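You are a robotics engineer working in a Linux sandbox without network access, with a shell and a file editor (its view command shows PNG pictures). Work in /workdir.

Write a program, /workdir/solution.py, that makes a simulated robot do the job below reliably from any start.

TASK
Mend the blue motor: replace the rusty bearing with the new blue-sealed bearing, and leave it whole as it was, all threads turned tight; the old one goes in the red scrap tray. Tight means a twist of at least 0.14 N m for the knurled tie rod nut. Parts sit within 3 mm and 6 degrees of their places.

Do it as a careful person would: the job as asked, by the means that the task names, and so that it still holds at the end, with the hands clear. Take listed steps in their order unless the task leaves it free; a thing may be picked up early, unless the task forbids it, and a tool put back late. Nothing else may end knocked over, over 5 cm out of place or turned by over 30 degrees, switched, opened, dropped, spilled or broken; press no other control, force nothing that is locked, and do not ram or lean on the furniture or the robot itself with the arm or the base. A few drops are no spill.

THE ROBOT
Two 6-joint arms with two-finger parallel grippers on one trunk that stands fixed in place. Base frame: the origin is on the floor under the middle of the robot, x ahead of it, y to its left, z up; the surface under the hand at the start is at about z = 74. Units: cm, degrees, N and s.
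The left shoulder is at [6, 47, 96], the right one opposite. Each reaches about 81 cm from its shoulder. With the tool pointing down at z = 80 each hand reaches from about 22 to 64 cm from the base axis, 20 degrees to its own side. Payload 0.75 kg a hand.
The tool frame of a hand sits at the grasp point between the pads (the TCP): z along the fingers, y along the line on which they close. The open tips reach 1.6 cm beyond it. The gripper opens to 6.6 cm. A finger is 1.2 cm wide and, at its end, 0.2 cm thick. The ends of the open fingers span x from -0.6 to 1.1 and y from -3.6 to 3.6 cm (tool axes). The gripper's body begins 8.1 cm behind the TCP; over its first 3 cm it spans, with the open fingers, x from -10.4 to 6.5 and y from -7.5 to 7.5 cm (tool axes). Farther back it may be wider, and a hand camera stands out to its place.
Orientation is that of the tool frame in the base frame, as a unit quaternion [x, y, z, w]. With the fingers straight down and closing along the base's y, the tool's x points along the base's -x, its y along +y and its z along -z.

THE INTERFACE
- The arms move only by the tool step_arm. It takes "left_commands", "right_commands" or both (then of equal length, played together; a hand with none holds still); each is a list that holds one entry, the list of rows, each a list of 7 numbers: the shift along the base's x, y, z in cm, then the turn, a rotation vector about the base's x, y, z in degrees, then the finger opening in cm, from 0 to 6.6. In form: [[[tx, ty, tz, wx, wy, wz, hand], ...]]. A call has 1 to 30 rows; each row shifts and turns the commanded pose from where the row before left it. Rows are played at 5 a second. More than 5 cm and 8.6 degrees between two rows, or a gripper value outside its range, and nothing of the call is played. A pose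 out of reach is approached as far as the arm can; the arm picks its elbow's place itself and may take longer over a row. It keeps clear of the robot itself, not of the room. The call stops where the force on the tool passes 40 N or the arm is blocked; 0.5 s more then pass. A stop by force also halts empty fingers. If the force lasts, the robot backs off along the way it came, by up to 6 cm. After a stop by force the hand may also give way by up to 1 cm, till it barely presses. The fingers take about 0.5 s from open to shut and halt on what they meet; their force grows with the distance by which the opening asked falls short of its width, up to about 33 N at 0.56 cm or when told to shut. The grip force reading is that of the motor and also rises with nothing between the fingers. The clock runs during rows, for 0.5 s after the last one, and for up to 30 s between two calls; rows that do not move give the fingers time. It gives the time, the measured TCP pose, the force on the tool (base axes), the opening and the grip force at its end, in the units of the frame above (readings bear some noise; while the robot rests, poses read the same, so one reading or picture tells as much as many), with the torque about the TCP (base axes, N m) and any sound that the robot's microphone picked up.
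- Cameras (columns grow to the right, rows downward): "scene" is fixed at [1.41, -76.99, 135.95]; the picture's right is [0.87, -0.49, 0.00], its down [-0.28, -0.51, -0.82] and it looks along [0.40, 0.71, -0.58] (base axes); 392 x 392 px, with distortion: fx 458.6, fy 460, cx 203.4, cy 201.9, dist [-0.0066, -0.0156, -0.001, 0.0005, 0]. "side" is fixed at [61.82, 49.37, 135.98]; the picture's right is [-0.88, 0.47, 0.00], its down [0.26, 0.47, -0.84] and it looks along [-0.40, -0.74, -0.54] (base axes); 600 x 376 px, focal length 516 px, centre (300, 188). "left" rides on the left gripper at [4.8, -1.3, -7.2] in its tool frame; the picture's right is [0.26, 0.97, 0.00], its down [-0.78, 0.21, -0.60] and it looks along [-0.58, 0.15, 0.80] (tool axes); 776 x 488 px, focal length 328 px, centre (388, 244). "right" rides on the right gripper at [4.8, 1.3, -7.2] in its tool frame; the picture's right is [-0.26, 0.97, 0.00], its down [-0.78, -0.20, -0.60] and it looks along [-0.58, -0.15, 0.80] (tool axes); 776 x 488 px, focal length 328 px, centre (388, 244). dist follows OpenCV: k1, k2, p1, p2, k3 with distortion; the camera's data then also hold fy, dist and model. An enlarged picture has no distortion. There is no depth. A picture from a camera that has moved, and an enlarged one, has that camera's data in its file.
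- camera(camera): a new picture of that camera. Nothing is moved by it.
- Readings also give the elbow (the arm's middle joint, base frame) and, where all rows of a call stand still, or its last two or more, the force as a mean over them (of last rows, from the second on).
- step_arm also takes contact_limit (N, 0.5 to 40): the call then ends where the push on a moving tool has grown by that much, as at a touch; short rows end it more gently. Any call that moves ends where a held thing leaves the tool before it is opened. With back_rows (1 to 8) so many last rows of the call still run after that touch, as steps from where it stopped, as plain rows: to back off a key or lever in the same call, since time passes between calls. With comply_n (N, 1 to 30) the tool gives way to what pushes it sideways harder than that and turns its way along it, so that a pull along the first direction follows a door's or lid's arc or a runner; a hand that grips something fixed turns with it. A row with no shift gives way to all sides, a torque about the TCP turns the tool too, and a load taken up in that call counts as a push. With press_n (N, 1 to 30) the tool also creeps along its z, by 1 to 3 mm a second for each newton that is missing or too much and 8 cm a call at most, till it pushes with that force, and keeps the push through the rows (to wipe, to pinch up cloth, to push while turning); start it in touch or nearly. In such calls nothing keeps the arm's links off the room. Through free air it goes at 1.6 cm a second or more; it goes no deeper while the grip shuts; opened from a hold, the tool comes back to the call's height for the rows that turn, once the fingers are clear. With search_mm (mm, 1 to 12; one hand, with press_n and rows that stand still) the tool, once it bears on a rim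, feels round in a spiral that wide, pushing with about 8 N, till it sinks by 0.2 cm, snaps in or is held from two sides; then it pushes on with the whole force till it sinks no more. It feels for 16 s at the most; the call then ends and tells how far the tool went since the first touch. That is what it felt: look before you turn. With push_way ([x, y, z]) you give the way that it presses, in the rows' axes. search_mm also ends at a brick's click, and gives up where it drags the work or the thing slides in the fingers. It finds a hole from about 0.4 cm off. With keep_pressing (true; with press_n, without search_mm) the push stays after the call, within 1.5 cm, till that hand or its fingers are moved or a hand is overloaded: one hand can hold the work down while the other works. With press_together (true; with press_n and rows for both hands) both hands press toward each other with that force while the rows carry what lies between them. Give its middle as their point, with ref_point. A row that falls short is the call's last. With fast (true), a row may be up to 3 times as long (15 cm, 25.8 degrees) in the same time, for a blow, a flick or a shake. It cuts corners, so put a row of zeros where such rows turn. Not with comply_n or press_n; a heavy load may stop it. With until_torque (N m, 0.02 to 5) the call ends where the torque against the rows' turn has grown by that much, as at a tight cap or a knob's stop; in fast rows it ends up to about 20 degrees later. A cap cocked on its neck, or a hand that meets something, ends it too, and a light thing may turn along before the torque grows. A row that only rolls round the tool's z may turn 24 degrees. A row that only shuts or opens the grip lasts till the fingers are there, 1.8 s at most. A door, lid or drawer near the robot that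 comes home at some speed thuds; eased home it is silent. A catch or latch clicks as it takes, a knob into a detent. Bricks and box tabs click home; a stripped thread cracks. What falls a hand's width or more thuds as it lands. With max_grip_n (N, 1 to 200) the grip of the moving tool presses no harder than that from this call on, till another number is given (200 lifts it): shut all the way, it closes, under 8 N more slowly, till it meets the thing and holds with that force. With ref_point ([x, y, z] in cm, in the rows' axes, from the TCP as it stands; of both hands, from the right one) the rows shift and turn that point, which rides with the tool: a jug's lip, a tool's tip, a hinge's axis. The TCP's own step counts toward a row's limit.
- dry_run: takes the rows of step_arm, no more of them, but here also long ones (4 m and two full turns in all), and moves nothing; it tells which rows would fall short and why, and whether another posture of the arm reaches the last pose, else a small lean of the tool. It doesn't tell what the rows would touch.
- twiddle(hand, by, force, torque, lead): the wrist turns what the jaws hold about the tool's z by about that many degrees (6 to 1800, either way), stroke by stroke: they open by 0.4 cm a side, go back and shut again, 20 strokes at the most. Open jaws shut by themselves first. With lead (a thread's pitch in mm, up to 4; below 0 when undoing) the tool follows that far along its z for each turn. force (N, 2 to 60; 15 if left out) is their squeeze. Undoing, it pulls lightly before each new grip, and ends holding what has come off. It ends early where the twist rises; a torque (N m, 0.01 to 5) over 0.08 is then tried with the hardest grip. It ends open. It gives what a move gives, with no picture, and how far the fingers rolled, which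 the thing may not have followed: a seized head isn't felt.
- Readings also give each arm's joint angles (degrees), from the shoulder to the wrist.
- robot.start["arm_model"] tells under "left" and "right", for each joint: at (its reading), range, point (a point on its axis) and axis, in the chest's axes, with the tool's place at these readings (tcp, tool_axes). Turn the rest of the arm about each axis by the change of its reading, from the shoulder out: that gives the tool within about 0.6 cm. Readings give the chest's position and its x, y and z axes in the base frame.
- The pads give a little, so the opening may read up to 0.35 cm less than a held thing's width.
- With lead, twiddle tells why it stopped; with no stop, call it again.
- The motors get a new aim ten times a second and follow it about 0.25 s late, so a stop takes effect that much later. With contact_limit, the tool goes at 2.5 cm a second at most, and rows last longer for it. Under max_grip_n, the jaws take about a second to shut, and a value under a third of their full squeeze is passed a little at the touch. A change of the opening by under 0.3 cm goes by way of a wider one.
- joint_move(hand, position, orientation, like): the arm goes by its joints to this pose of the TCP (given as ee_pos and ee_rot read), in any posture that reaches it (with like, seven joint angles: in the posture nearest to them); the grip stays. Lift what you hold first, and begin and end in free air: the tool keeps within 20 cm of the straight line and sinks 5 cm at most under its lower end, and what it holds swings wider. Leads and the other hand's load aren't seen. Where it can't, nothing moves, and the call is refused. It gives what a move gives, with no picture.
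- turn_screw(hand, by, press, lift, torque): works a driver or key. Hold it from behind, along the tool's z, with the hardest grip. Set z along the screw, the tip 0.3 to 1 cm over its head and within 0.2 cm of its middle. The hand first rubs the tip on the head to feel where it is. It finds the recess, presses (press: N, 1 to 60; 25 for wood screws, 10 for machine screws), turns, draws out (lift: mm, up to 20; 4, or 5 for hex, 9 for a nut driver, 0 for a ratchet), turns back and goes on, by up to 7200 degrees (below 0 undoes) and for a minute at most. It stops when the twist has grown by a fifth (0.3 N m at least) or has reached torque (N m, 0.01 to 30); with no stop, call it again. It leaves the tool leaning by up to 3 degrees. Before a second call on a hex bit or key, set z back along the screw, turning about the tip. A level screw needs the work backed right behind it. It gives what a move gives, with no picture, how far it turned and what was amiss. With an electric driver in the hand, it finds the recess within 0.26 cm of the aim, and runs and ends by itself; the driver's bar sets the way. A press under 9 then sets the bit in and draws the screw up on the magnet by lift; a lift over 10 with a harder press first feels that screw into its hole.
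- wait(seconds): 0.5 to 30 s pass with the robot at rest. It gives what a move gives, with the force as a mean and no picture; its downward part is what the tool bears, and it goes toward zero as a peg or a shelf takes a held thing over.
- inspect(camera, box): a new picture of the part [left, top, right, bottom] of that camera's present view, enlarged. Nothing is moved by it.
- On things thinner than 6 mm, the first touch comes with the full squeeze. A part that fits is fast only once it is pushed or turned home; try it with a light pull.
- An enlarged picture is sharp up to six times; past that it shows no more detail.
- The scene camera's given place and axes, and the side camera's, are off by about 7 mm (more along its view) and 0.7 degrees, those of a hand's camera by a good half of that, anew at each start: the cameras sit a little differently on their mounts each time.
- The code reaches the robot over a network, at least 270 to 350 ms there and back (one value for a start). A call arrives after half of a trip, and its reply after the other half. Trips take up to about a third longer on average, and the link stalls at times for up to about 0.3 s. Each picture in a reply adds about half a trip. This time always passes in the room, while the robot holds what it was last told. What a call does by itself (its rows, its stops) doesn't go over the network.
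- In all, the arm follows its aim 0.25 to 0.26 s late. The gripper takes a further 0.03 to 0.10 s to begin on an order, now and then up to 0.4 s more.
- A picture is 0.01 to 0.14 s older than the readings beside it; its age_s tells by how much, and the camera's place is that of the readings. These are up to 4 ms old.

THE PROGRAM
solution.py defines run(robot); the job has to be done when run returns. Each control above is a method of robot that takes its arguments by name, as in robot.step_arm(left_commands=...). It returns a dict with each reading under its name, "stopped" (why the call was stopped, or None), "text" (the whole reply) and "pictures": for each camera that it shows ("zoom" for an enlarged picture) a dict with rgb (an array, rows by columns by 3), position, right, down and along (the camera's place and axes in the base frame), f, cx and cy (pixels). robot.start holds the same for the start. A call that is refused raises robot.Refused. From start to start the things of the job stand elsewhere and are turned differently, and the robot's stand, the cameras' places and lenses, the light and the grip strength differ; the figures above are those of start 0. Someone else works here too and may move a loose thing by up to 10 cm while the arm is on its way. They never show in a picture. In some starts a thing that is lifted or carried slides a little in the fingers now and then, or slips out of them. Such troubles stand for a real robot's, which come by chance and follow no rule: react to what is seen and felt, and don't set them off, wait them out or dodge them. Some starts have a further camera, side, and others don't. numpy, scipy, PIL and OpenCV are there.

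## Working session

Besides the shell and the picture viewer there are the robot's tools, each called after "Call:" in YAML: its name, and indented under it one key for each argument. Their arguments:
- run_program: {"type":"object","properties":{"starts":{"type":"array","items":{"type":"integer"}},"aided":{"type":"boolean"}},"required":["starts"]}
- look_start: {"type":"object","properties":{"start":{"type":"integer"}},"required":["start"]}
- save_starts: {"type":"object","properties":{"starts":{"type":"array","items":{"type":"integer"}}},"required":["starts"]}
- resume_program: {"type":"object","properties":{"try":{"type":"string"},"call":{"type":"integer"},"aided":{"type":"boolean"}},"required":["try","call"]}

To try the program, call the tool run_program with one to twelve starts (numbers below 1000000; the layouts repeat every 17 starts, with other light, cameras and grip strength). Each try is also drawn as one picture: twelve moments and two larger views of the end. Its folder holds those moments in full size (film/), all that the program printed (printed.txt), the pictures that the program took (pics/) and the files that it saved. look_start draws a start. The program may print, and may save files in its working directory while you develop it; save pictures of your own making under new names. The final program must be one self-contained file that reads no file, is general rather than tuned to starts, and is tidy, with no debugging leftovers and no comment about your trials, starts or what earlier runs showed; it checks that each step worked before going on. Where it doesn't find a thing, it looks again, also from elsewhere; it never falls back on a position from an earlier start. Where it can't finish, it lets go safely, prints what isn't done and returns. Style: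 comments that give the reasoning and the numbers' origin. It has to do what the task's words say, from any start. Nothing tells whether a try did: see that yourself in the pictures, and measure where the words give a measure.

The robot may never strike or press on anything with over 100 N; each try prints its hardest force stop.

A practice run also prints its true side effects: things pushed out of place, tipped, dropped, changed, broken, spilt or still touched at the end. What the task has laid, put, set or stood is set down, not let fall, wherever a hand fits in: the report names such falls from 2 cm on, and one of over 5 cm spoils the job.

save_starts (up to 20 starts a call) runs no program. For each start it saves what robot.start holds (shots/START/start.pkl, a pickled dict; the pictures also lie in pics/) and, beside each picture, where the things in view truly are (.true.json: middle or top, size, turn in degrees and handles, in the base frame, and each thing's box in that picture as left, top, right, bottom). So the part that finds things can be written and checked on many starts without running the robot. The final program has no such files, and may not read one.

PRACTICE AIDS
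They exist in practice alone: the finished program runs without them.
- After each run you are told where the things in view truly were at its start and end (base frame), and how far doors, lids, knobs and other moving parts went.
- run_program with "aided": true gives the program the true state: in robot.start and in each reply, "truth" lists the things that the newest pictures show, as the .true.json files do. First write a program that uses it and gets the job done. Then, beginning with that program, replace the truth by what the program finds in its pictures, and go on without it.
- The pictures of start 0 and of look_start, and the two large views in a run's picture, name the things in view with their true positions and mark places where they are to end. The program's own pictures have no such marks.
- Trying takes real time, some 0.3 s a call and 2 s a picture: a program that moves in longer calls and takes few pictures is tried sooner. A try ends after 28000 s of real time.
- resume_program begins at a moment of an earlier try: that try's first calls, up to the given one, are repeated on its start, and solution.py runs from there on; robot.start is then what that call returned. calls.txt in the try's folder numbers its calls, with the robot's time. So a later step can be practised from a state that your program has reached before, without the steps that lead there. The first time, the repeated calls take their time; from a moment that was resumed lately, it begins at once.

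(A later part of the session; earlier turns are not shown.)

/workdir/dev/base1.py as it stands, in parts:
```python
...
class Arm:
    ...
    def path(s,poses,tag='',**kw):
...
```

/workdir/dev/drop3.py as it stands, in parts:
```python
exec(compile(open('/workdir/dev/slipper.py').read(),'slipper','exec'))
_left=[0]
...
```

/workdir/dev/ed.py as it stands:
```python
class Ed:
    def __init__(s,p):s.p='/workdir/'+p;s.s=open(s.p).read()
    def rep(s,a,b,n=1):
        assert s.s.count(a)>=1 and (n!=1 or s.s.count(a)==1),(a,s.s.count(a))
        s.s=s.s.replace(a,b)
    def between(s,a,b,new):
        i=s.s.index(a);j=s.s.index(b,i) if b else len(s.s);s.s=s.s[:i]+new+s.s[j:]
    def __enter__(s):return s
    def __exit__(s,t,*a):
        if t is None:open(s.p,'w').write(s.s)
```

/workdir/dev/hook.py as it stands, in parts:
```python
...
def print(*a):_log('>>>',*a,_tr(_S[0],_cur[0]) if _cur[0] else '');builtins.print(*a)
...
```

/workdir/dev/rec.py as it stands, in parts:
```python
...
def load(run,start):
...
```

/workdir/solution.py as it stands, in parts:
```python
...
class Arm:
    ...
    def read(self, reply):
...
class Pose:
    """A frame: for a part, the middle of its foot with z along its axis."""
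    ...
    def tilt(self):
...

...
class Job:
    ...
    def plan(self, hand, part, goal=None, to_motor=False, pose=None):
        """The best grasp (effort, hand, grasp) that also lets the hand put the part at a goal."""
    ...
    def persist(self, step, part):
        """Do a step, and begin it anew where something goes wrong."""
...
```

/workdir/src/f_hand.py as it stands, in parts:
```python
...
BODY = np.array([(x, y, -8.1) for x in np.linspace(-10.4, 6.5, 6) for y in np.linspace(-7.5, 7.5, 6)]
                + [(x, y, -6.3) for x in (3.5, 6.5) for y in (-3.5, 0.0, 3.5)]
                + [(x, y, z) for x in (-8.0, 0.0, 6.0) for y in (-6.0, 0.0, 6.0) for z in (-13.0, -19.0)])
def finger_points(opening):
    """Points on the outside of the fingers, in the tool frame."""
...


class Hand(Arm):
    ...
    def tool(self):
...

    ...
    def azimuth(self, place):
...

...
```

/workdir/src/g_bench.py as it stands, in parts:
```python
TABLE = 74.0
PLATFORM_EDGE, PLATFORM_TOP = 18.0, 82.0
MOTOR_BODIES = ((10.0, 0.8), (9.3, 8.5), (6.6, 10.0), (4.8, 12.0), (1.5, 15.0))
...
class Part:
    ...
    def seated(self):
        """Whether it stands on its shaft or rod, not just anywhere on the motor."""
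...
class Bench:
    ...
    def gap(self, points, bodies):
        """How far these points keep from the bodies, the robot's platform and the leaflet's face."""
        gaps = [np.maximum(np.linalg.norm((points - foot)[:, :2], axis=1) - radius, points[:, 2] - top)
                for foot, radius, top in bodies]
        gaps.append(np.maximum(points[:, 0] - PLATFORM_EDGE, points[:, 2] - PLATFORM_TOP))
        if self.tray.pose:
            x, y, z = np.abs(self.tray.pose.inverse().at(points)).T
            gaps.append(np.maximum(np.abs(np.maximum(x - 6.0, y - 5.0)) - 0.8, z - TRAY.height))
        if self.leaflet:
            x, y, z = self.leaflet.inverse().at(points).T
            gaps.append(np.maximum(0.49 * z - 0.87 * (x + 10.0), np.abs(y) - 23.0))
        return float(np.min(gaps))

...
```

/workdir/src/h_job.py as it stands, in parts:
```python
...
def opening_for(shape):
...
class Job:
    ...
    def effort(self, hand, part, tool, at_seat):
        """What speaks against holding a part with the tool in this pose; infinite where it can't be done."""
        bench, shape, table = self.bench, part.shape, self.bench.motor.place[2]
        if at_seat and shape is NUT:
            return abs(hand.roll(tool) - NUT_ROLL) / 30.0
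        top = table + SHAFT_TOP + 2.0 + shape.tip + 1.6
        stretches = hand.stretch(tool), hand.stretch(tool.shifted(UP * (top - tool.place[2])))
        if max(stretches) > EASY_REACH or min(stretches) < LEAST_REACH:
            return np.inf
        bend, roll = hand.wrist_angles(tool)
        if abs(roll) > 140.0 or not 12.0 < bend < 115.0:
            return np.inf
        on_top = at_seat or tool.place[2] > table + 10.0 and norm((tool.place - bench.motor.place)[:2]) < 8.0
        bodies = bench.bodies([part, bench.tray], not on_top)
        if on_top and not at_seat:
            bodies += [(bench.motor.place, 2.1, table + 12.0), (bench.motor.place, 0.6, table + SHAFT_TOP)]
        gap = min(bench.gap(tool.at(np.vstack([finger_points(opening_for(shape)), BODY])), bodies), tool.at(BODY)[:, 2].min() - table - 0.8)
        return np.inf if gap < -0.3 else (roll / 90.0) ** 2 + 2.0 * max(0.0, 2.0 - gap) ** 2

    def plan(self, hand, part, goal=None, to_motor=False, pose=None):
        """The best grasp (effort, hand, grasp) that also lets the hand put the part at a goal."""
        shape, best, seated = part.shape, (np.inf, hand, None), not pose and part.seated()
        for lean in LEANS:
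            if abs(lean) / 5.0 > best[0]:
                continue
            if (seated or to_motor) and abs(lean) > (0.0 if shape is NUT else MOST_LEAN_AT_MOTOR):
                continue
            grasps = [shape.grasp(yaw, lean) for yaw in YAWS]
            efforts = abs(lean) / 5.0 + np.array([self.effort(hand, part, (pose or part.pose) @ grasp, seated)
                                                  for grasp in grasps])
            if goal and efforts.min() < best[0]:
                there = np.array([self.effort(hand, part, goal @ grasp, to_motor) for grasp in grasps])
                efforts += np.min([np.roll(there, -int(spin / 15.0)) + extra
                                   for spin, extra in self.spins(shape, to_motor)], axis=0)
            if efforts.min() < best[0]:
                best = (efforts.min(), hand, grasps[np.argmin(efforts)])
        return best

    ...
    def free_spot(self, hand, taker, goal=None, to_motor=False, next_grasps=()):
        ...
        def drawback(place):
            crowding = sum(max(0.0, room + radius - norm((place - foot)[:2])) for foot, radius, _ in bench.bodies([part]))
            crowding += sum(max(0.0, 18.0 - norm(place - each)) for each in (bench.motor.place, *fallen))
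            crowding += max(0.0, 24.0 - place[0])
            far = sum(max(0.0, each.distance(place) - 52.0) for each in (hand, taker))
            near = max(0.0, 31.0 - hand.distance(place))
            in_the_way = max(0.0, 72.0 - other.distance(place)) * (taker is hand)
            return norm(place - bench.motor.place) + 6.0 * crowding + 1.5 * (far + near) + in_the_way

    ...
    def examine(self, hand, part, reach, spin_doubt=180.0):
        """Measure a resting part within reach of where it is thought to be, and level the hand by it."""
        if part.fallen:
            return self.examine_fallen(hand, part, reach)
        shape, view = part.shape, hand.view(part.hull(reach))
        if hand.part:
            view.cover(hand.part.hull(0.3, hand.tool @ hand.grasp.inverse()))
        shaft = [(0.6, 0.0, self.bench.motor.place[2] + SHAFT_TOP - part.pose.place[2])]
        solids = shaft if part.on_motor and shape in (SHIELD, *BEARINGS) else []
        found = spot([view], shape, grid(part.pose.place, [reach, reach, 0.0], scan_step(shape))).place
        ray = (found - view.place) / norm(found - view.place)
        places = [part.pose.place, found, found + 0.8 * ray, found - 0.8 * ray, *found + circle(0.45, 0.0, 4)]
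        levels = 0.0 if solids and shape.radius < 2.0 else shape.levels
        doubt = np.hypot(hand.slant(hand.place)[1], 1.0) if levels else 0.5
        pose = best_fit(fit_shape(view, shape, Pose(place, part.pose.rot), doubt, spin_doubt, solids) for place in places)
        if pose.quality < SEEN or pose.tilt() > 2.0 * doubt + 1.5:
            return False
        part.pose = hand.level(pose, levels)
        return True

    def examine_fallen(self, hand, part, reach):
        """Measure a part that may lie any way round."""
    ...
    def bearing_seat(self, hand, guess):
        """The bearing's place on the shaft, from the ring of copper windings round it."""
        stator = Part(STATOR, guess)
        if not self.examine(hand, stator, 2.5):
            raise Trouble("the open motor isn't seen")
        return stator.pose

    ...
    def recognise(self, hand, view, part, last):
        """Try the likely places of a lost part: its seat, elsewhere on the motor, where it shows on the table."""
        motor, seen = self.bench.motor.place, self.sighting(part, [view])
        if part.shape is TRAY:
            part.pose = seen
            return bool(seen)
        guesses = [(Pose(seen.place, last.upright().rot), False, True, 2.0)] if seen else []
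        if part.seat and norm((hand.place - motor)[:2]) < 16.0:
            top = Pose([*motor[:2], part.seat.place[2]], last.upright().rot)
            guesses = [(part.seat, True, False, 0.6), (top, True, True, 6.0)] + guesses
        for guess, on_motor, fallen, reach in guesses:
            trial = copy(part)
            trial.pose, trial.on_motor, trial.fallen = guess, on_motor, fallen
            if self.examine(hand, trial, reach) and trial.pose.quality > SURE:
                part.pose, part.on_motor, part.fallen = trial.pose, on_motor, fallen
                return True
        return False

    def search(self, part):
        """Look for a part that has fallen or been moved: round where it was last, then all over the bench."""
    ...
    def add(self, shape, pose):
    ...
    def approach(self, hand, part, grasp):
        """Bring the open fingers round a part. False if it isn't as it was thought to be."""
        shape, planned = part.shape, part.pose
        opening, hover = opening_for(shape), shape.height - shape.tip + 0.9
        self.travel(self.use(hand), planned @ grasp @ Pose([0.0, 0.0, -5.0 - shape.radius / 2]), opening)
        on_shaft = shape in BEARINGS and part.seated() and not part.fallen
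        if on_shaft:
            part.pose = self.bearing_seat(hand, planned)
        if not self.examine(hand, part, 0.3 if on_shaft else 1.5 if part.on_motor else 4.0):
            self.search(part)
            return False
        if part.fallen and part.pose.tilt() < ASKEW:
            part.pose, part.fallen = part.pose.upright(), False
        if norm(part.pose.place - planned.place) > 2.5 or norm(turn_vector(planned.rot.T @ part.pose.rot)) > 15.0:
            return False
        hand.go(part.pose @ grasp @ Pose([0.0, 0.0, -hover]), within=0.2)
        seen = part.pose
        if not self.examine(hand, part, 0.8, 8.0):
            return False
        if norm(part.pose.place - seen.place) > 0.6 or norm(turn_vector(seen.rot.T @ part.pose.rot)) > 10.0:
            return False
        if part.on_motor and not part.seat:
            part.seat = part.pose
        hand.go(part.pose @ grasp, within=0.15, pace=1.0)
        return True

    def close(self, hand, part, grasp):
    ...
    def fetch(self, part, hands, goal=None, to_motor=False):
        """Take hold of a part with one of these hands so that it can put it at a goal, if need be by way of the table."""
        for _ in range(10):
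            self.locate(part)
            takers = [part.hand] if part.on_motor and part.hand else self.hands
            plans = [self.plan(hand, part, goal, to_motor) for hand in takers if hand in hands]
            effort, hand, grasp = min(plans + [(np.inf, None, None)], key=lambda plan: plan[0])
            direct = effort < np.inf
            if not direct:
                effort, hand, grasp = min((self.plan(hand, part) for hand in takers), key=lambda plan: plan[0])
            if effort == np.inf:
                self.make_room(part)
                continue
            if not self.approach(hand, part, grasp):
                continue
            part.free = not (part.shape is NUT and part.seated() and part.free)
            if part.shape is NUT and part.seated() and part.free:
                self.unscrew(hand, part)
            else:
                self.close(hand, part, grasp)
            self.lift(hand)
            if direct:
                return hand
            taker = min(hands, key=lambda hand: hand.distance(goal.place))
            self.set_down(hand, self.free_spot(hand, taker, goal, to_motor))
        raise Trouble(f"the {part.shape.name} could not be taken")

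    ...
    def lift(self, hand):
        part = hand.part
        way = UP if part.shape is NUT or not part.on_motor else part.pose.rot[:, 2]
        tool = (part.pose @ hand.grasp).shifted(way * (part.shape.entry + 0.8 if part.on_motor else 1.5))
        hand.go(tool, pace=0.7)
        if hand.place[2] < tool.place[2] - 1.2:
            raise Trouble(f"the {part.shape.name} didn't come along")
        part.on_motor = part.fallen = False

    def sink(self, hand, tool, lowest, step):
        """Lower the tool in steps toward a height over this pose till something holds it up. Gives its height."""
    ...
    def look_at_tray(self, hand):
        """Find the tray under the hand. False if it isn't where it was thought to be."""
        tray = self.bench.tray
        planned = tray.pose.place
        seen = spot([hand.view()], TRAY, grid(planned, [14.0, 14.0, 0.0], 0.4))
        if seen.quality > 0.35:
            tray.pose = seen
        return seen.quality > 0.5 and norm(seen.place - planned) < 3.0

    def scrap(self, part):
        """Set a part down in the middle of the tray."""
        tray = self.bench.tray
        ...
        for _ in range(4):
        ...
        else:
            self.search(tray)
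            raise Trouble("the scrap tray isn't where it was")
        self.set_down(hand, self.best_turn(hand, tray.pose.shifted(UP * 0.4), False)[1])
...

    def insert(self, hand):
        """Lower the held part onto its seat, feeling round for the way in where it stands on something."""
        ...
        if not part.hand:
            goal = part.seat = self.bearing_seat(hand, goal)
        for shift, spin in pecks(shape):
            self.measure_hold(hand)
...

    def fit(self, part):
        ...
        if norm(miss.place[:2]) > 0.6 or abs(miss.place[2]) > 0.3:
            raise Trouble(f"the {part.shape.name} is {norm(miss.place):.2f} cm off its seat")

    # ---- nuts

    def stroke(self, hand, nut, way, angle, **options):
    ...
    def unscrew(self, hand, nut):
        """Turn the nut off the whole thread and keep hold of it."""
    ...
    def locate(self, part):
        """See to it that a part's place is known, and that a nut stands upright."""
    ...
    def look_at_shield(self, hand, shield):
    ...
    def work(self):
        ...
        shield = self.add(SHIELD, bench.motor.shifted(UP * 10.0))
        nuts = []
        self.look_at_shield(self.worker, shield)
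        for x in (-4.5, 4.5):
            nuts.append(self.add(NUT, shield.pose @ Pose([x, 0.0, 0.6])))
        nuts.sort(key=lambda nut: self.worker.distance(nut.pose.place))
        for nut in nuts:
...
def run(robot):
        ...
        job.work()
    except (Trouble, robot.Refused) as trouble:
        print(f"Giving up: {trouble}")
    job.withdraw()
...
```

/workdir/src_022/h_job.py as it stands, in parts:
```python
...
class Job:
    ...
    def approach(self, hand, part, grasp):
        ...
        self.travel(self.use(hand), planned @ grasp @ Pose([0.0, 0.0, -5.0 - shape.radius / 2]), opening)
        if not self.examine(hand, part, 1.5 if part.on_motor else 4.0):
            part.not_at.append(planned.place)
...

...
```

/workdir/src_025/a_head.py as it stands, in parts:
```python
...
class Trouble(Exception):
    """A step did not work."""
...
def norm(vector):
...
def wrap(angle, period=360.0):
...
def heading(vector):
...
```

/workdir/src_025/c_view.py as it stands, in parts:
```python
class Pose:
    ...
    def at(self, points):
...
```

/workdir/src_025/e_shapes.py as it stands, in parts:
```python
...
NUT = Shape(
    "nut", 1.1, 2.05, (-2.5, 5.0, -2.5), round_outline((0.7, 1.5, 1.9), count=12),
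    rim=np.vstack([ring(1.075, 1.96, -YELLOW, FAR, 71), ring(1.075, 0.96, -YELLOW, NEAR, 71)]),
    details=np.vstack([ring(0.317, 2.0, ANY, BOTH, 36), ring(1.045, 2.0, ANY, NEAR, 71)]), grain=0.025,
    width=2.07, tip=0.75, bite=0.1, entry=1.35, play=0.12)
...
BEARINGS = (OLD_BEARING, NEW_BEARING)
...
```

```bash
cd /workdir && cp -r src src_028 && cat > /tmp/e1.py <<'EOF'
import sys
sys.path.insert(0,'/workdir/dev')
from ed import Ed
with Ed('src/h_job.py') as e:
    e.rep('''            return self.examine_fallen(hand, part, reach)
        shape, view =''','''            return self.examine_fallen(hand, part, reach)
        if part.shape in BEARINGS and part.seated() and reach > 1.0:
            seat = self.bearing_seat(hand, part.pose)
            if not seat:
                return False
            part.pose, reach = seat, 0.3
        shape, view =''')
    e.rep('''        if not self.examine(hand, stator, 2.5):
            raise Trouble("the open motor isn't seen")
        return stator.pose''','''        return stator.pose if self.examine(hand, stator, 2.5) else None''')
    e.rep('''(part.seat, True, False, 0.6)''','''(part.seat, True, False, 1.5)''')
    e.rep('''        on_shaft = shape in BEARINGS and part.seated() and not part.fallen
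        if on_shaft:
            part.pose = self.bearing_seat(hand, planned)
        if not self.examine(hand, part, 0.3 if on_shaft else 1.5 if part.on_motor else 4.0):''','''        if not self.examine(hand, part, 1.5 if part.on_motor else 4.0):''')
    e.rep('''            goal = part.seat = self.bearing_seat(hand, goal)
''','''            goal = self.bearing_seat(hand, goal)
            if not goal:
                raise Trouble("the open motor isn't seen")
            part.seat = goal
''')
    e.rep('max(0.0, 24.0 - place[0])','max(0.0, PLATFORM_EDGE + 10.0 - place[0])')
with Ed('src/g_bench.py') as e:
    e.rep('18.0, 82.0','19.0, 83.0')
EOF
python3 /tmp/e1.py && python3 dev/build.py; cat dev/drop2.py; echo ------; cat dev/drop3.py; echo -----; cat dev/slipper.py; ls dev; sed -n 1,60p dev/t2.py
```

```text
1540 lines
exec(compile(open('/workdir/dev/slipper.py').read(),'slipper','exec'))
_left=[0]
def _w(part):
    if _left[0]>0:_left[0]-=1;return True
_want[0]=_w
def _loose(self,nut):
    hand=self.fetch(nut,[nut.hand],nut.seat,True)
    nut.pose,nut.on_motor=self.insert(hand),True
    self.release(hand,nut,nut.pose)
def _work(self):
    bench=self.bench
    cowl=self.survey();cowl.hand=self.worker
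    _left[0]=int(_r().random()<.5);self.persist(self.park,cowl)
    bench.motor=Pose(cowl.seat.place-UP*9.6)
    fan=self.add(FAN,bench.motor.shifted(UP*12.9));fan.hand=self.worker
    _left[0]=int(_r().random()<.5);self.persist(self.park,fan)
    shield=self.add(SHIELD,bench.motor.shifted(UP*10.0))
    self.look_at_shield(self.worker,shield)
    nuts=[self.add(NUT,shield.pose@Pose([x,0,.6])) for x in(-4.5,4.5)]
    nut=nuts[int(_r().random()<.5)]
    nut.hand=self.nearest_hand(nut.pose.place)
    if nut.hand is not self.worker:self.look_at_shield(nut.hand,shield)
    for k in range(3):
        _left[0]=1;self.persist(self.park,nut);_log('>>> PARKED')
        if _S[0].clock>850:break
        _left[0]=1;self.persist(lambda n:_loose(self,n),nut);_log('>>> ON ROD')
        if _S[0].clock>850:break
Job.work=_work
------
exec(compile(open('/workdir/dev/slipper.py').read(),'slipper','exec'))
_left=[0]
def _w(part):
    if _left[0]>0:_left[0]-=1;return True
_want[0]=_w
_persist0=Job.persist
def _persist(self,step,part):
    if part.shape is NUT and step.__name__=='fit':return
    _left[0]=int(_r().random()<({COWL:.3,FAN:.3,NUT:0}.get(part.shape,.9) if step.__name__!='fit' else .7))
    _persist0(self,step,part)
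Job.persist=_persist
-----
# dev only: lets a lifted part fall 2-4 s after lift-off, as the real slips do
_armed=[None];_want=[lambda part:False];_rng=[None]
def _r():
    if _rng[0] is None:_rng[0]=np.random.default_rng(int(abs(_S[1].hands[0].camera.place[0])*1e5))
    return _rng[0]
_lift0=Job.lift
def _lift(self,hand):
    if _want[0](hand.part):_armed[0]=(hand,_S[0].clock+.6+_r().uniform(2,4))
    _lift0(self,hand)
Job.lift=_lift
def _step(s,**k):
    g=_Spy.__getattr__(s,'step_arm')
    if _armed[0]:
        hand,T=_armed[0];key=hand.side+'_commands'
        if not hand.part:_armed[0]=None
        elif key in k:
            rows=k[key][0];i=max(0,int((T-s.clock-.3)*5))
            if i<len(rows):
                w=hand.width+.6;_armed[0]=None
                k[key]=[(rows[:i]+[r[:6]+[w] for r in rows[i:i+2]])[-27:]+[[0]*6+[w]]*(i+1>=len(rows))+[[0]*6+[0]]*2]
                r=dict(g(**k));r['stopped']='slip';_log('>>> SLIP',hand.part.shape.name,r[hand.side+'_ee_pos']);return r
    return g(**k)
_Spy.step_arm=_step
__pycache__
base0.py
base1.py
brief.py
build.py
cal1.py
cal2.py
cal3.py
cal4.py
cal5.py
drop1.py
drop2.py
drop3.py
ed.py
ex.py
exp1.py
f1.py
fell.py
fing.py
fr1.py
fr2.py
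hook.py
kin0.py
l.sh
lib.py
mod1.py
mode.txt
mont.py
pfit.py
plat.py
plot.py
q1.py
q2.py
rec.py
s.sh
short.py
slipper.py
spy.py
st1.py
stop1.py
t1.py
t2.py
t3.py
t4.py
t5.py
t6.py
trace.py
tw.py
tw2.py
vis0.py
import pickle,sys,time,collections
src=open('/workdir/solution.py').read().split("exec(compile")[0];exec(src)
np.set_printoptions(suppress=True,precision=1,linewidth=200)
class R:
    Refused=Exception
r=R();r.start=pickle.load(open('/workdir/shots/0/start.pkl','rb'))
J=Job(r);J.bench.motor=Pose([42,10,74]);J.bench.leaflet=Pose([66,-10,74]);J.bench.tray.pose=Pose([35,-22,74]);J.bench.new.pose=Pose([40,-6,74])
nut=Part(NUT);J.bench.parts.append(nut)
rng=np.random.default_rng(0)

cowl=Part(COWL,Pose([48,28,74]));fan=Part(FAN,Pose([34,27,74]));J.bench.parts+=[cowl,fan]
class Stop(Exception):pass
def ap(hand,nut,grasp):raise Stop(hand,grasp)
J.approach=ap
for tilt in(66,90,180):
  C=collections.Counter();t=time.time()
  for k in range(40):
    c,R_=[((48,28),7.3),((34,27),5.9),((42,10),10.5),((35,-22),8)][k%4];a=rng.uniform(0,360)
    p=np.array([c[0],c[1],75])+turn(UP*a)[:,0]*R_
    if J.bench.gap(p[None],J.bench.bodies([nut,J.bench.tray]))<.3:continue
    rot=turn(UP*(a+rng.choice([-90,90])+rng.normal(0,20)))@turn([0,tilt,0]);nut.pose=Pose(p-rot[:,2],rot);nut.pose=nut.pose.shifted(UP*(74-nut.pose.at(nut_hull())[:,2].min()))
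    try:J.upend(nut)
    except Stop as e:
        h,g=e.args;C['axial' if abs(g.rot[2,1])>.5 else 'radial']+=1
    except Trouble:C['none']+=1;print(tilt,k%4,p,round(a))
  print(tilt,C,(time.time()-t)/40)
```

```bash
cd /workdir && sed -i 's/self\.park/self.remove/g; s/self\.persist(self\.remove,nut)/_pp(self,self.remove,nut)/; s/self\.persist(lambda n:_loose(self,n),nut)/_pp(self,lambda n:_loose(self,n),nut)/' dev/drop2.py && cat >> dev/drop2.py <<'EOF'
def _pp(self,step,part):
    self.to_do.append(f"{step.__name__} the {part.shape.name}");self.persist(step,part)
EOF
cat > dev/t7.py <<'EOF'
import pickle,sys,time,collections
src=open('/workdir/solution.py').read().split("exec(compile")[0];exec(src)
np.set_printoptions(suppress=True,precision=1,linewidth=200)
class R:
    Refused=Exception
r=R();r.start=pickle.load(open('/workdir/shots/0/start.pkl','rb'))
J=Job(r);J.bench.leaflet=Pose([66,-10,74]);J.bench.tray.pose=Pose([35,-22,74])
for m,b in(((37,10),(24.7,2.3)),((42,10),(25.2,.1)),((37,15),(24,21)),((37,5),(27.5,-11.4)),((42,5),(29.2,12.2)),((42,0),(28.6,-4.4)),((42,5),(57.5,11.8))):
  for dx in(0,-2,-4,-5):
    J.bench.motor=Pose([*m,74]);new=J.bench.new;new.pose=Pose([b[0]+dx,b[1],74]);new.seat=Pose([*m,84.4])
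    out=[]
    for h in J.hands:
        for goal in (new.seat,None):
            e,_,g=J.plan(h,new,goal,bool(goal));out.append('%5.1f/%2.0f'%(e,180-g.tilt() if g else -1))
    print(m,b,dx,out)
EOF
python3 dev/t7.py
```

```text
(37, 10) (24.7, 2.3) 0 [' 10.0/ 8', ' 10.0/ 8', ' 12.7/25', '  9.7/ 8']
(37, 10) (24.7, 2.3) -2 [' 10.7/ 0', ' 10.7/ 0', '  inf/-1', ' 10.7/ 0']
(37, 10) (24.7, 2.3) -4 [' 12.1/12', ' 12.1/12', '  inf/-1', ' 12.0/12']
(37, 10) (24.7, 2.3) -5 ['  inf/-1', '  inf/-1', '  inf/-1', '  inf/-1']
(42, 10) (25.2, 0.1) 0 ['  2.5/ 0', '  2.5/ 0', '  inf/-1', '  2.5/ 0']
(42, 10) (25.2, 0.1) -2 ['  3.7/ 8', '  3.7/ 8', '  inf/-1', '  3.7/ 8']
(42, 10) (25.2, 0.1) -4 ['  6.3/16', '  6.3/16', '  inf/-1', '  6.3/16']
(42, 10) (25.2, 0.1) -5 [' 10.2/20', ' 10.2/20', '  inf/-1', ' 10.2/20']
(37, 15) (24, 21) 0 [' 11.8/ 8', ' 11.8/ 8', '  inf/-1', '  inf/-1']
(37, 15) (24, 21) -2 [' 10.8/ 0', ' 10.8/ 0', '  inf/-1', '  inf/-1']
(37, 15) (24, 21) -4 ['  inf/-1', '  inf/-1', '  inf/-1', '  inf/-1']
(37, 15) (24, 21) -5 ['  inf/-1', '  inf/-1', '  inf/-1', '  inf/-1']
(37, 5) (27.5, -11.4) 0 ['  inf/-1', ' 16.1/30', '  4.0/16', '  1.8/ 0']
(37, 5) (27.5, -11.4) -2 ['  6.9/25', '  6.9/25', '  4.6/16', '  2.5/ 0']
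(37, 5) (27.5, -11.4) -4 [' 13.7/25', '  7.9/30', '  5.2/16', '  3.9/ 4']
(37, 5) (27.5, -11.4) -5 ['  inf/-1', ' 12.8/30', '  6.0/16', '  4.2/ 8']
(42, 5) (29.2, 12.2) 0 ['  6.3/ 0', '  6.3/ 0', '  inf/-1', '  inf/-1']
(42, 5) (29.2, 12.2) -2 ['  2.7/ 4', '  2.7/ 4', '  inf/-1', '  inf/-1']
(42, 5) (29.2, 12.2) -4 ['  2.5/ 0', '  2.5/ 0', '  inf/-1', '  inf/-1']
(42, 5) (29.2, 12.2) -5 ['  3.3/ 4', '  3.3/ 4', '  inf/-1', '  inf/-1']
(42, 0) (28.6, -4.4) 0 ['  6.8/16', '  6.8/16', '  6.8/16', '  6.8/16']
(42, 0) (28.6, -4.4) -2 [' 10.4/12', '  2.4/ 0', '  6.1/12', '  2.5/ 0']
(42, 0) (28.6, -4.4) -4 ['  6.8/12', '  3.3/ 4', '  7.7/12', '  3.5/ 4']
(42, 0) (28.6, -4.4) -5 ['  4.0/12', '  3.4/ 4', '  5.0/12', '  3.5/ 4']
(42, 5) (57.5, 11.8) 0 ['  inf/-1', '  inf/-1', '  inf/-1', '  inf/-1']
(42, 5) (57.5, 11.8) -2 ['  inf/-1', '  inf/-1', '  inf/-1', '  inf/-1']
(42, 5) (57.5, 11.8) -4 [' 13.7/25', ' 13.4/30', '  inf/-1', '  inf/-1']
(42, 5) (57.5, 11.8) -5 [' 10.6/25', ' 10.1/16', '  inf/-1', '  inf/-1']
```

```bash
cd /workdir && cat > /tmp/e2.py <<'EOF'
import sys
sys.path.insert(0,'/workdir/dev')
from ed import Ed
with Ed('src/g_bench.py') as e:
    e.rep('''        gaps.append(np.maximum(points[:, 0] - PLATFORM_EDGE, points[:, 2] - PLATFORM_TOP))
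''','''        platform = np.maximum(points[:, 0] - PLATFORM_EDGE, points[:, 2] - PLATFORM_TOP)
        gaps.append(np.maximum(platform, platform / 4))
''')
with Ed('src/h_job.py') as e:
    e.rep('''        tray = self.bench.tray
        hand = self.fetch(part''','''        tray = self.bench.tray
        self.locate(tray)
        hand = self.fetch(part''')
    e.rep('''            self.search(tray)
            raise''','''            tray.last, tray.pose = tray.pose, None
            raise''')
    e.rep('''        shape, best, seated = part.shape, (np.inf, hand, None), not pose and part.seated()
''','''        shape, seated, pose = part.shape, not pose and part.seated(), pose or part.pose
        best = (np.inf, hand, shape.grasp(hand.azimuth(pose.place) - heading(pose.rot[:, 0]), 0.0))
''')
    e.rep('''            efforts = abs(lean) / 5.0 + np.array([self.effort(hand, part, (pose or part.pose) @ grasp, seated)
                                                  for grasp in grasps])
''','''            efforts = abs(lean) / 5.0 + np.array([self.effort(hand, part, pose @ grasp, seated) for grasp in grasps])
''')
    e.rep('''            part.free = not (part.shape is NUT and part.seated() and part.free)
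            if part.shape is NUT and part.seated() and part.free:
                self.unscrew(hand, part)
            else:
                self.close(hand, part, grasp)
''','''            if part.shape is NUT and part.seated() and not part.free:
                part.free = True
                self.unscrew(hand, part)
            else:
                part.free = False
                self.close(hand, part, grasp)
''')
    e.rep('''        part.on_motor = part.fallen = False

''','''        part.on_motor, part.fallen, part.free = False, False, True

''')
    e.rep('''            raise Trouble(f"the {part.shape.name} is {norm(miss.place):.2f} cm off its seat")
''','''            raise Trouble(f"the {part.shape.name} is {norm(miss.place):.2f} cm off its seat")
        if part.shape.period and abs(wrap(heading(miss.rot[:, 0]), part.shape.period)) > 5.0:
            raise Trouble(f"the {part.shape.name} is turned on its seat")
''')
    e.rep('''        nuts = []
        self.look_at_shield(self.worker, shield)
        for x in (-4.5, 4.5):
            nuts.append(self.add(NUT, shield.pose @ Pose([x, 0.0, 0.6])))
''','''        self.look_at_shield(self.worker, shield)
        nuts = [self.add(NUT, shield.pose @ Pose([x, 0.0, 0.6])) for x in (-4.5, 4.5)]
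''')
    e.rep('''        gap = min(bench.gap(tool.at(np.vstack([finger_points(opening_for(shape)), BODY])), bodies), tool.at(BODY)[:, 2].min() - table - 0.8)
''','''        body, fingers = tool.at(BODY), tool.at(finger_points(opening_for(shape)))
        gap = min(bench.gap(np.vstack([fingers, body]), bodies), body[:, 2].min() - table - 0.8)
''')
    e.rep('''    except (Trouble, robot.Refused) as trouble:
        print(f"Giving up''','''    except Exception as trouble:
        print(f"Giving up''')
EOF
python3 /tmp/e2.py && python3 dev/build.py && python3 dev/t7.py | sed -n '3,4p;11,12p'; awk 'length>120{print FILENAME": "FNR": "length}' src/*.py; cat dev/ed.py; ls runs | tail -3; grep -h "examine.*-> True" runs/025_start*/log.txt | wc -l; python3 - <<'EOF'
import glob,re
# measured pose after each fit, beside the truth
for d in sorted(glob.glob('/workdir/runs/025_start*'))[:12]:
    L=open(d+'/log.txt').read().split('\n');seat={};out=[]
    for i,l in enumerate(L):
        m=re.search(r'examine (cowl|fan|end shield) -> True \[(.*?)\] y(\S+) .* T\[(.*?)\] y(\S+)',l)
        if m and float(m[2].split()[2])>80: seat.setdefault(m[1],[]).append((float(m[3]),float(m[5]),float(m[2].split()[2])))
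    P={'cowl':30,'fan':45,'end shield':180}
    w=lambda a,p:(a+p/2)%p-p/2
    print(d[-7:],{k:('%.1f'%w(v[-1][0]-v[1][0],P[k]),'%.1f'%w(v[-1][1]-v[1][1],360)) for k,v in seat.items()})
EOF
```

```text
1544 lines
(37, 10) (24.7, 2.3) -4 [' 10.5/ 0', ' 10.5/ 0', '  inf/ 0', ' 10.6/ 0']
(37, 10) (24.7, 2.3) -5 [' 13.8/12', ' 13.8/12', ' 16.4/25', ' 13.7/12']
(37, 15) (24, 21) -4 [' 10.7/ 0', ' 10.7/ 0', '  inf/ 0', '  inf/ 0']
(37, 15) (24, 21) -5 ['  inf/ 0', '  inf/ 0', '  inf/ 0', '  inf/ 0']
src/e_shapes.py: 99: 123
src/h_job.py: 136: 122
src/h_job.py: 167: 123
src/h_job.py: 191: 122
src/h_job.py: 251: 122
src/h_job.py: 328: 122
class Ed:
    def __init__(s,p):s.p='/workdir/'+p;s.s=open(s.p).read()
    def rep(s,a,b,n=1):
        assert s.s.count(a)>=1 and (n!=1 or s.s.count(a)==1),(a,s.s.count(a))
        s.s=s.s.replace(a,b)
    def between(s,a,b,new):
        i=s.s.index(a);j=s.s.index(b,i) if b else len(s.s);s.s=s.s[:i]+new+s.s[j:]
    def __enter__(s):return s
    def __exit__(s,t,*a):
        if t is None:open(s.p,'w').write(s.s)
028_start68
028_start73
028_start76
491
start34 {'cowl': ('5.7', '0.0'), 'fan': ('0.1', '0.0'), 'end shield': ('5.5', '0.0')}
start35 {'cowl': ('2.9', '0.0'), 'fan': ('0.3', '0.0'), 'end shield': ('-0.5', '0.0')}
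start36 {'cowl': ('4.0', '0.0'), 'fan': ('0.2', '0.0'), 'end shield': ('-0.5', '0.0')}
start37 {'cowl': ('-3.1', '0.0'), 'fan': ('0.0', '0.0'), 'end shield': ('-2.7', '0.0')}
start38 {'cowl': ('-2.6', '0.0'), 'fan': ('0.1', '0.0'), 'end shield': ('-0.6', '0.0')}
start39 {'cowl': ('-0.7', '0.0'), 'fan': ('-0.1', '0.0'), 'end shield': ('0.3', '0.0')}
start40 {'cowl': ('-1.7', '0.0'), 'fan': ('0.0', '0.0'), 'end shield': ('-0.1', '0.0')}
start41 {'cowl': ('0.5', '0.0'), 'fan': ('-0.2', '0.0'), 'end shield': ('-0.1', '0.0')}
start42 {'cowl': ('0.6', '0.0'), 'fan': ('-0.1', '0.0'), 'end shield': ('0.5', '0.0')}
start43 {'cowl': ('-0.9', '0.0'), 'fan': ('-0.2', '0.0'), 'end shield': ('0.1', '0.0')}
start44 {'cowl': ('0.3', '0.0'), 'fan': ('0.1', '0.0'), 'end shield': ('-0.1', '0.0')}
start46 {'cowl': ('1.2', '0.0'), 'fan': ('-0.3', '0.0'), 'end shield': ('0.6', '0.0')}
```

```bash
cd /workdir && python3 - <<'EOF'
import glob,re
w=lambda a,p:(a+p/2)%p-p/2
P={'cowl':30,'fan':45,'end shield':180}
for d in sorted(glob.glob('/workdir/runs/025_start*'))[:12]:
    L=open(d+'/log.txt').read().split('\n');seat={};last={};hold={}
    for i,l in enumerate(L):
        m=re.search(r'examine (cowl|fan|end shield) -> True \[(.*?)\] y(\S+) .* T\[(.*?)\] y(\S+)',l)
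        if m: last[m[1]]=(float(m[3]),float(m[5]),[float(x) for x in m[2].split()])
        m=re.search(r'approach (cowl|fan|end shield) -> True',l)
        if m and m[1] not in seat: seat[m[1]]=last[m[1]]
        m=re.search(r'measure_hold (cowl|fan|end shield) .* T\[(.*?)\] y(\S+)',l)
        if m: hold.setdefault(m[1],[]).append(float(m[3]))
    print(d[-7:],{k[:4]:('%.1f'%w(last[k][0]-v[0],P[k]),'dz%.2f'%(last[k][2][2]-v[2][2]),[round(w(h-v[1],360),1) for h in hold.get(k,[])][-2:]) for k,v in seat.items()})
EOF
```

```text
start34 {'cowl': ('0.0', 'dz-0.03', [0.0, 0.0]), 'fan': ('0.1', 'dz-0.03', [0.0, 0.0]), 'end ': ('-0.1', 'dz0.08', [0.0, 0.0])}
start35 {'cowl': ('0.0', 'dz-0.03', [-1.0, 0.0]), 'fan': ('0.3', 'dz-0.01', [-1.0, 0.0]), 'end ': ('0.2', 'dz-0.05', [-1.0, 0.0])}
start36 {'cowl': ('0.0', 'dz-0.05', [-1.0, 0.0]), 'fan': ('0.2', 'dz0.00', [0.0, 0.0]), 'end ': ('0.1', 'dz-0.01', [0.0, 0.0])}
start37 {'cowl': ('-0.2', 'dz-0.03', [0.0, 0.0]), 'fan': ('0.0', 'dz-0.05', [0.0, 0.0]), 'end ': ('-0.3', 'dz-0.04', [0.0, 0.0])}
start38 {'cowl': ('0.2', 'dz-0.06', [-1.0, 0.0]), 'fan': ('0.1', 'dz0.01', [0.0, 0.0]), 'end ': ('0.2', 'dz0.04', [-3.0, 0.0])}
start39 {'cowl': ('-0.4', 'dz-0.01', [1.0, 0.0]), 'fan': ('-0.1', 'dz-0.01', [1.0, 0.0]), 'end ': ('-0.1', 'dz-0.06', [0.0, 0.0])}
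start40 {'cowl': ('14.0', 'dz-9.54', []), 'fan': ('-16.3', 'dz-12.85', []), 'end ': ('58.4', 'dz-10.12', [])}
start41 {'cowl': ('0.1', 'dz-0.03', [0.0, 0.0]), 'fan': ('-0.2', 'dz-0.03', [0.0, 0.0]), 'end ': ('0.1', 'dz-0.05', [0.0, 0.0])}
start42 {'cowl': ('0.2', 'dz-0.09', [1.0, 0.0]), 'fan': ('-0.1', 'dz-0.05', [0.0, 0.0]), 'end ': ('0.2', 'dz-0.02', [0.0, 0.0])}
start43 {'cowl': ('0.0', 'dz-0.02', [0.0, 0.0]), 'fan': ('-0.2', 'dz-0.04', [0.0, 0.0]), 'end ': ('0.0', 'dz-0.14', [1.0, 0.0])}
start44 {'cowl': ('-0.2', 'dz-0.03', [1.0, 0.0]), 'fan': ('0.1', 'dz-0.01', [0.0, 0.0]), 'end ': ('-0.2', 'dz-0.02', [1.0, 0.0])}
start46 {'cowl': ('-0.1', 'dz-0.01', [1.0, 0.0]), 'fan': ('-0.3', 'dz0.01', [0.0, 0.0]), 'end ': ('0.0', 'dz0.03', [1.0, 0.0])}
```

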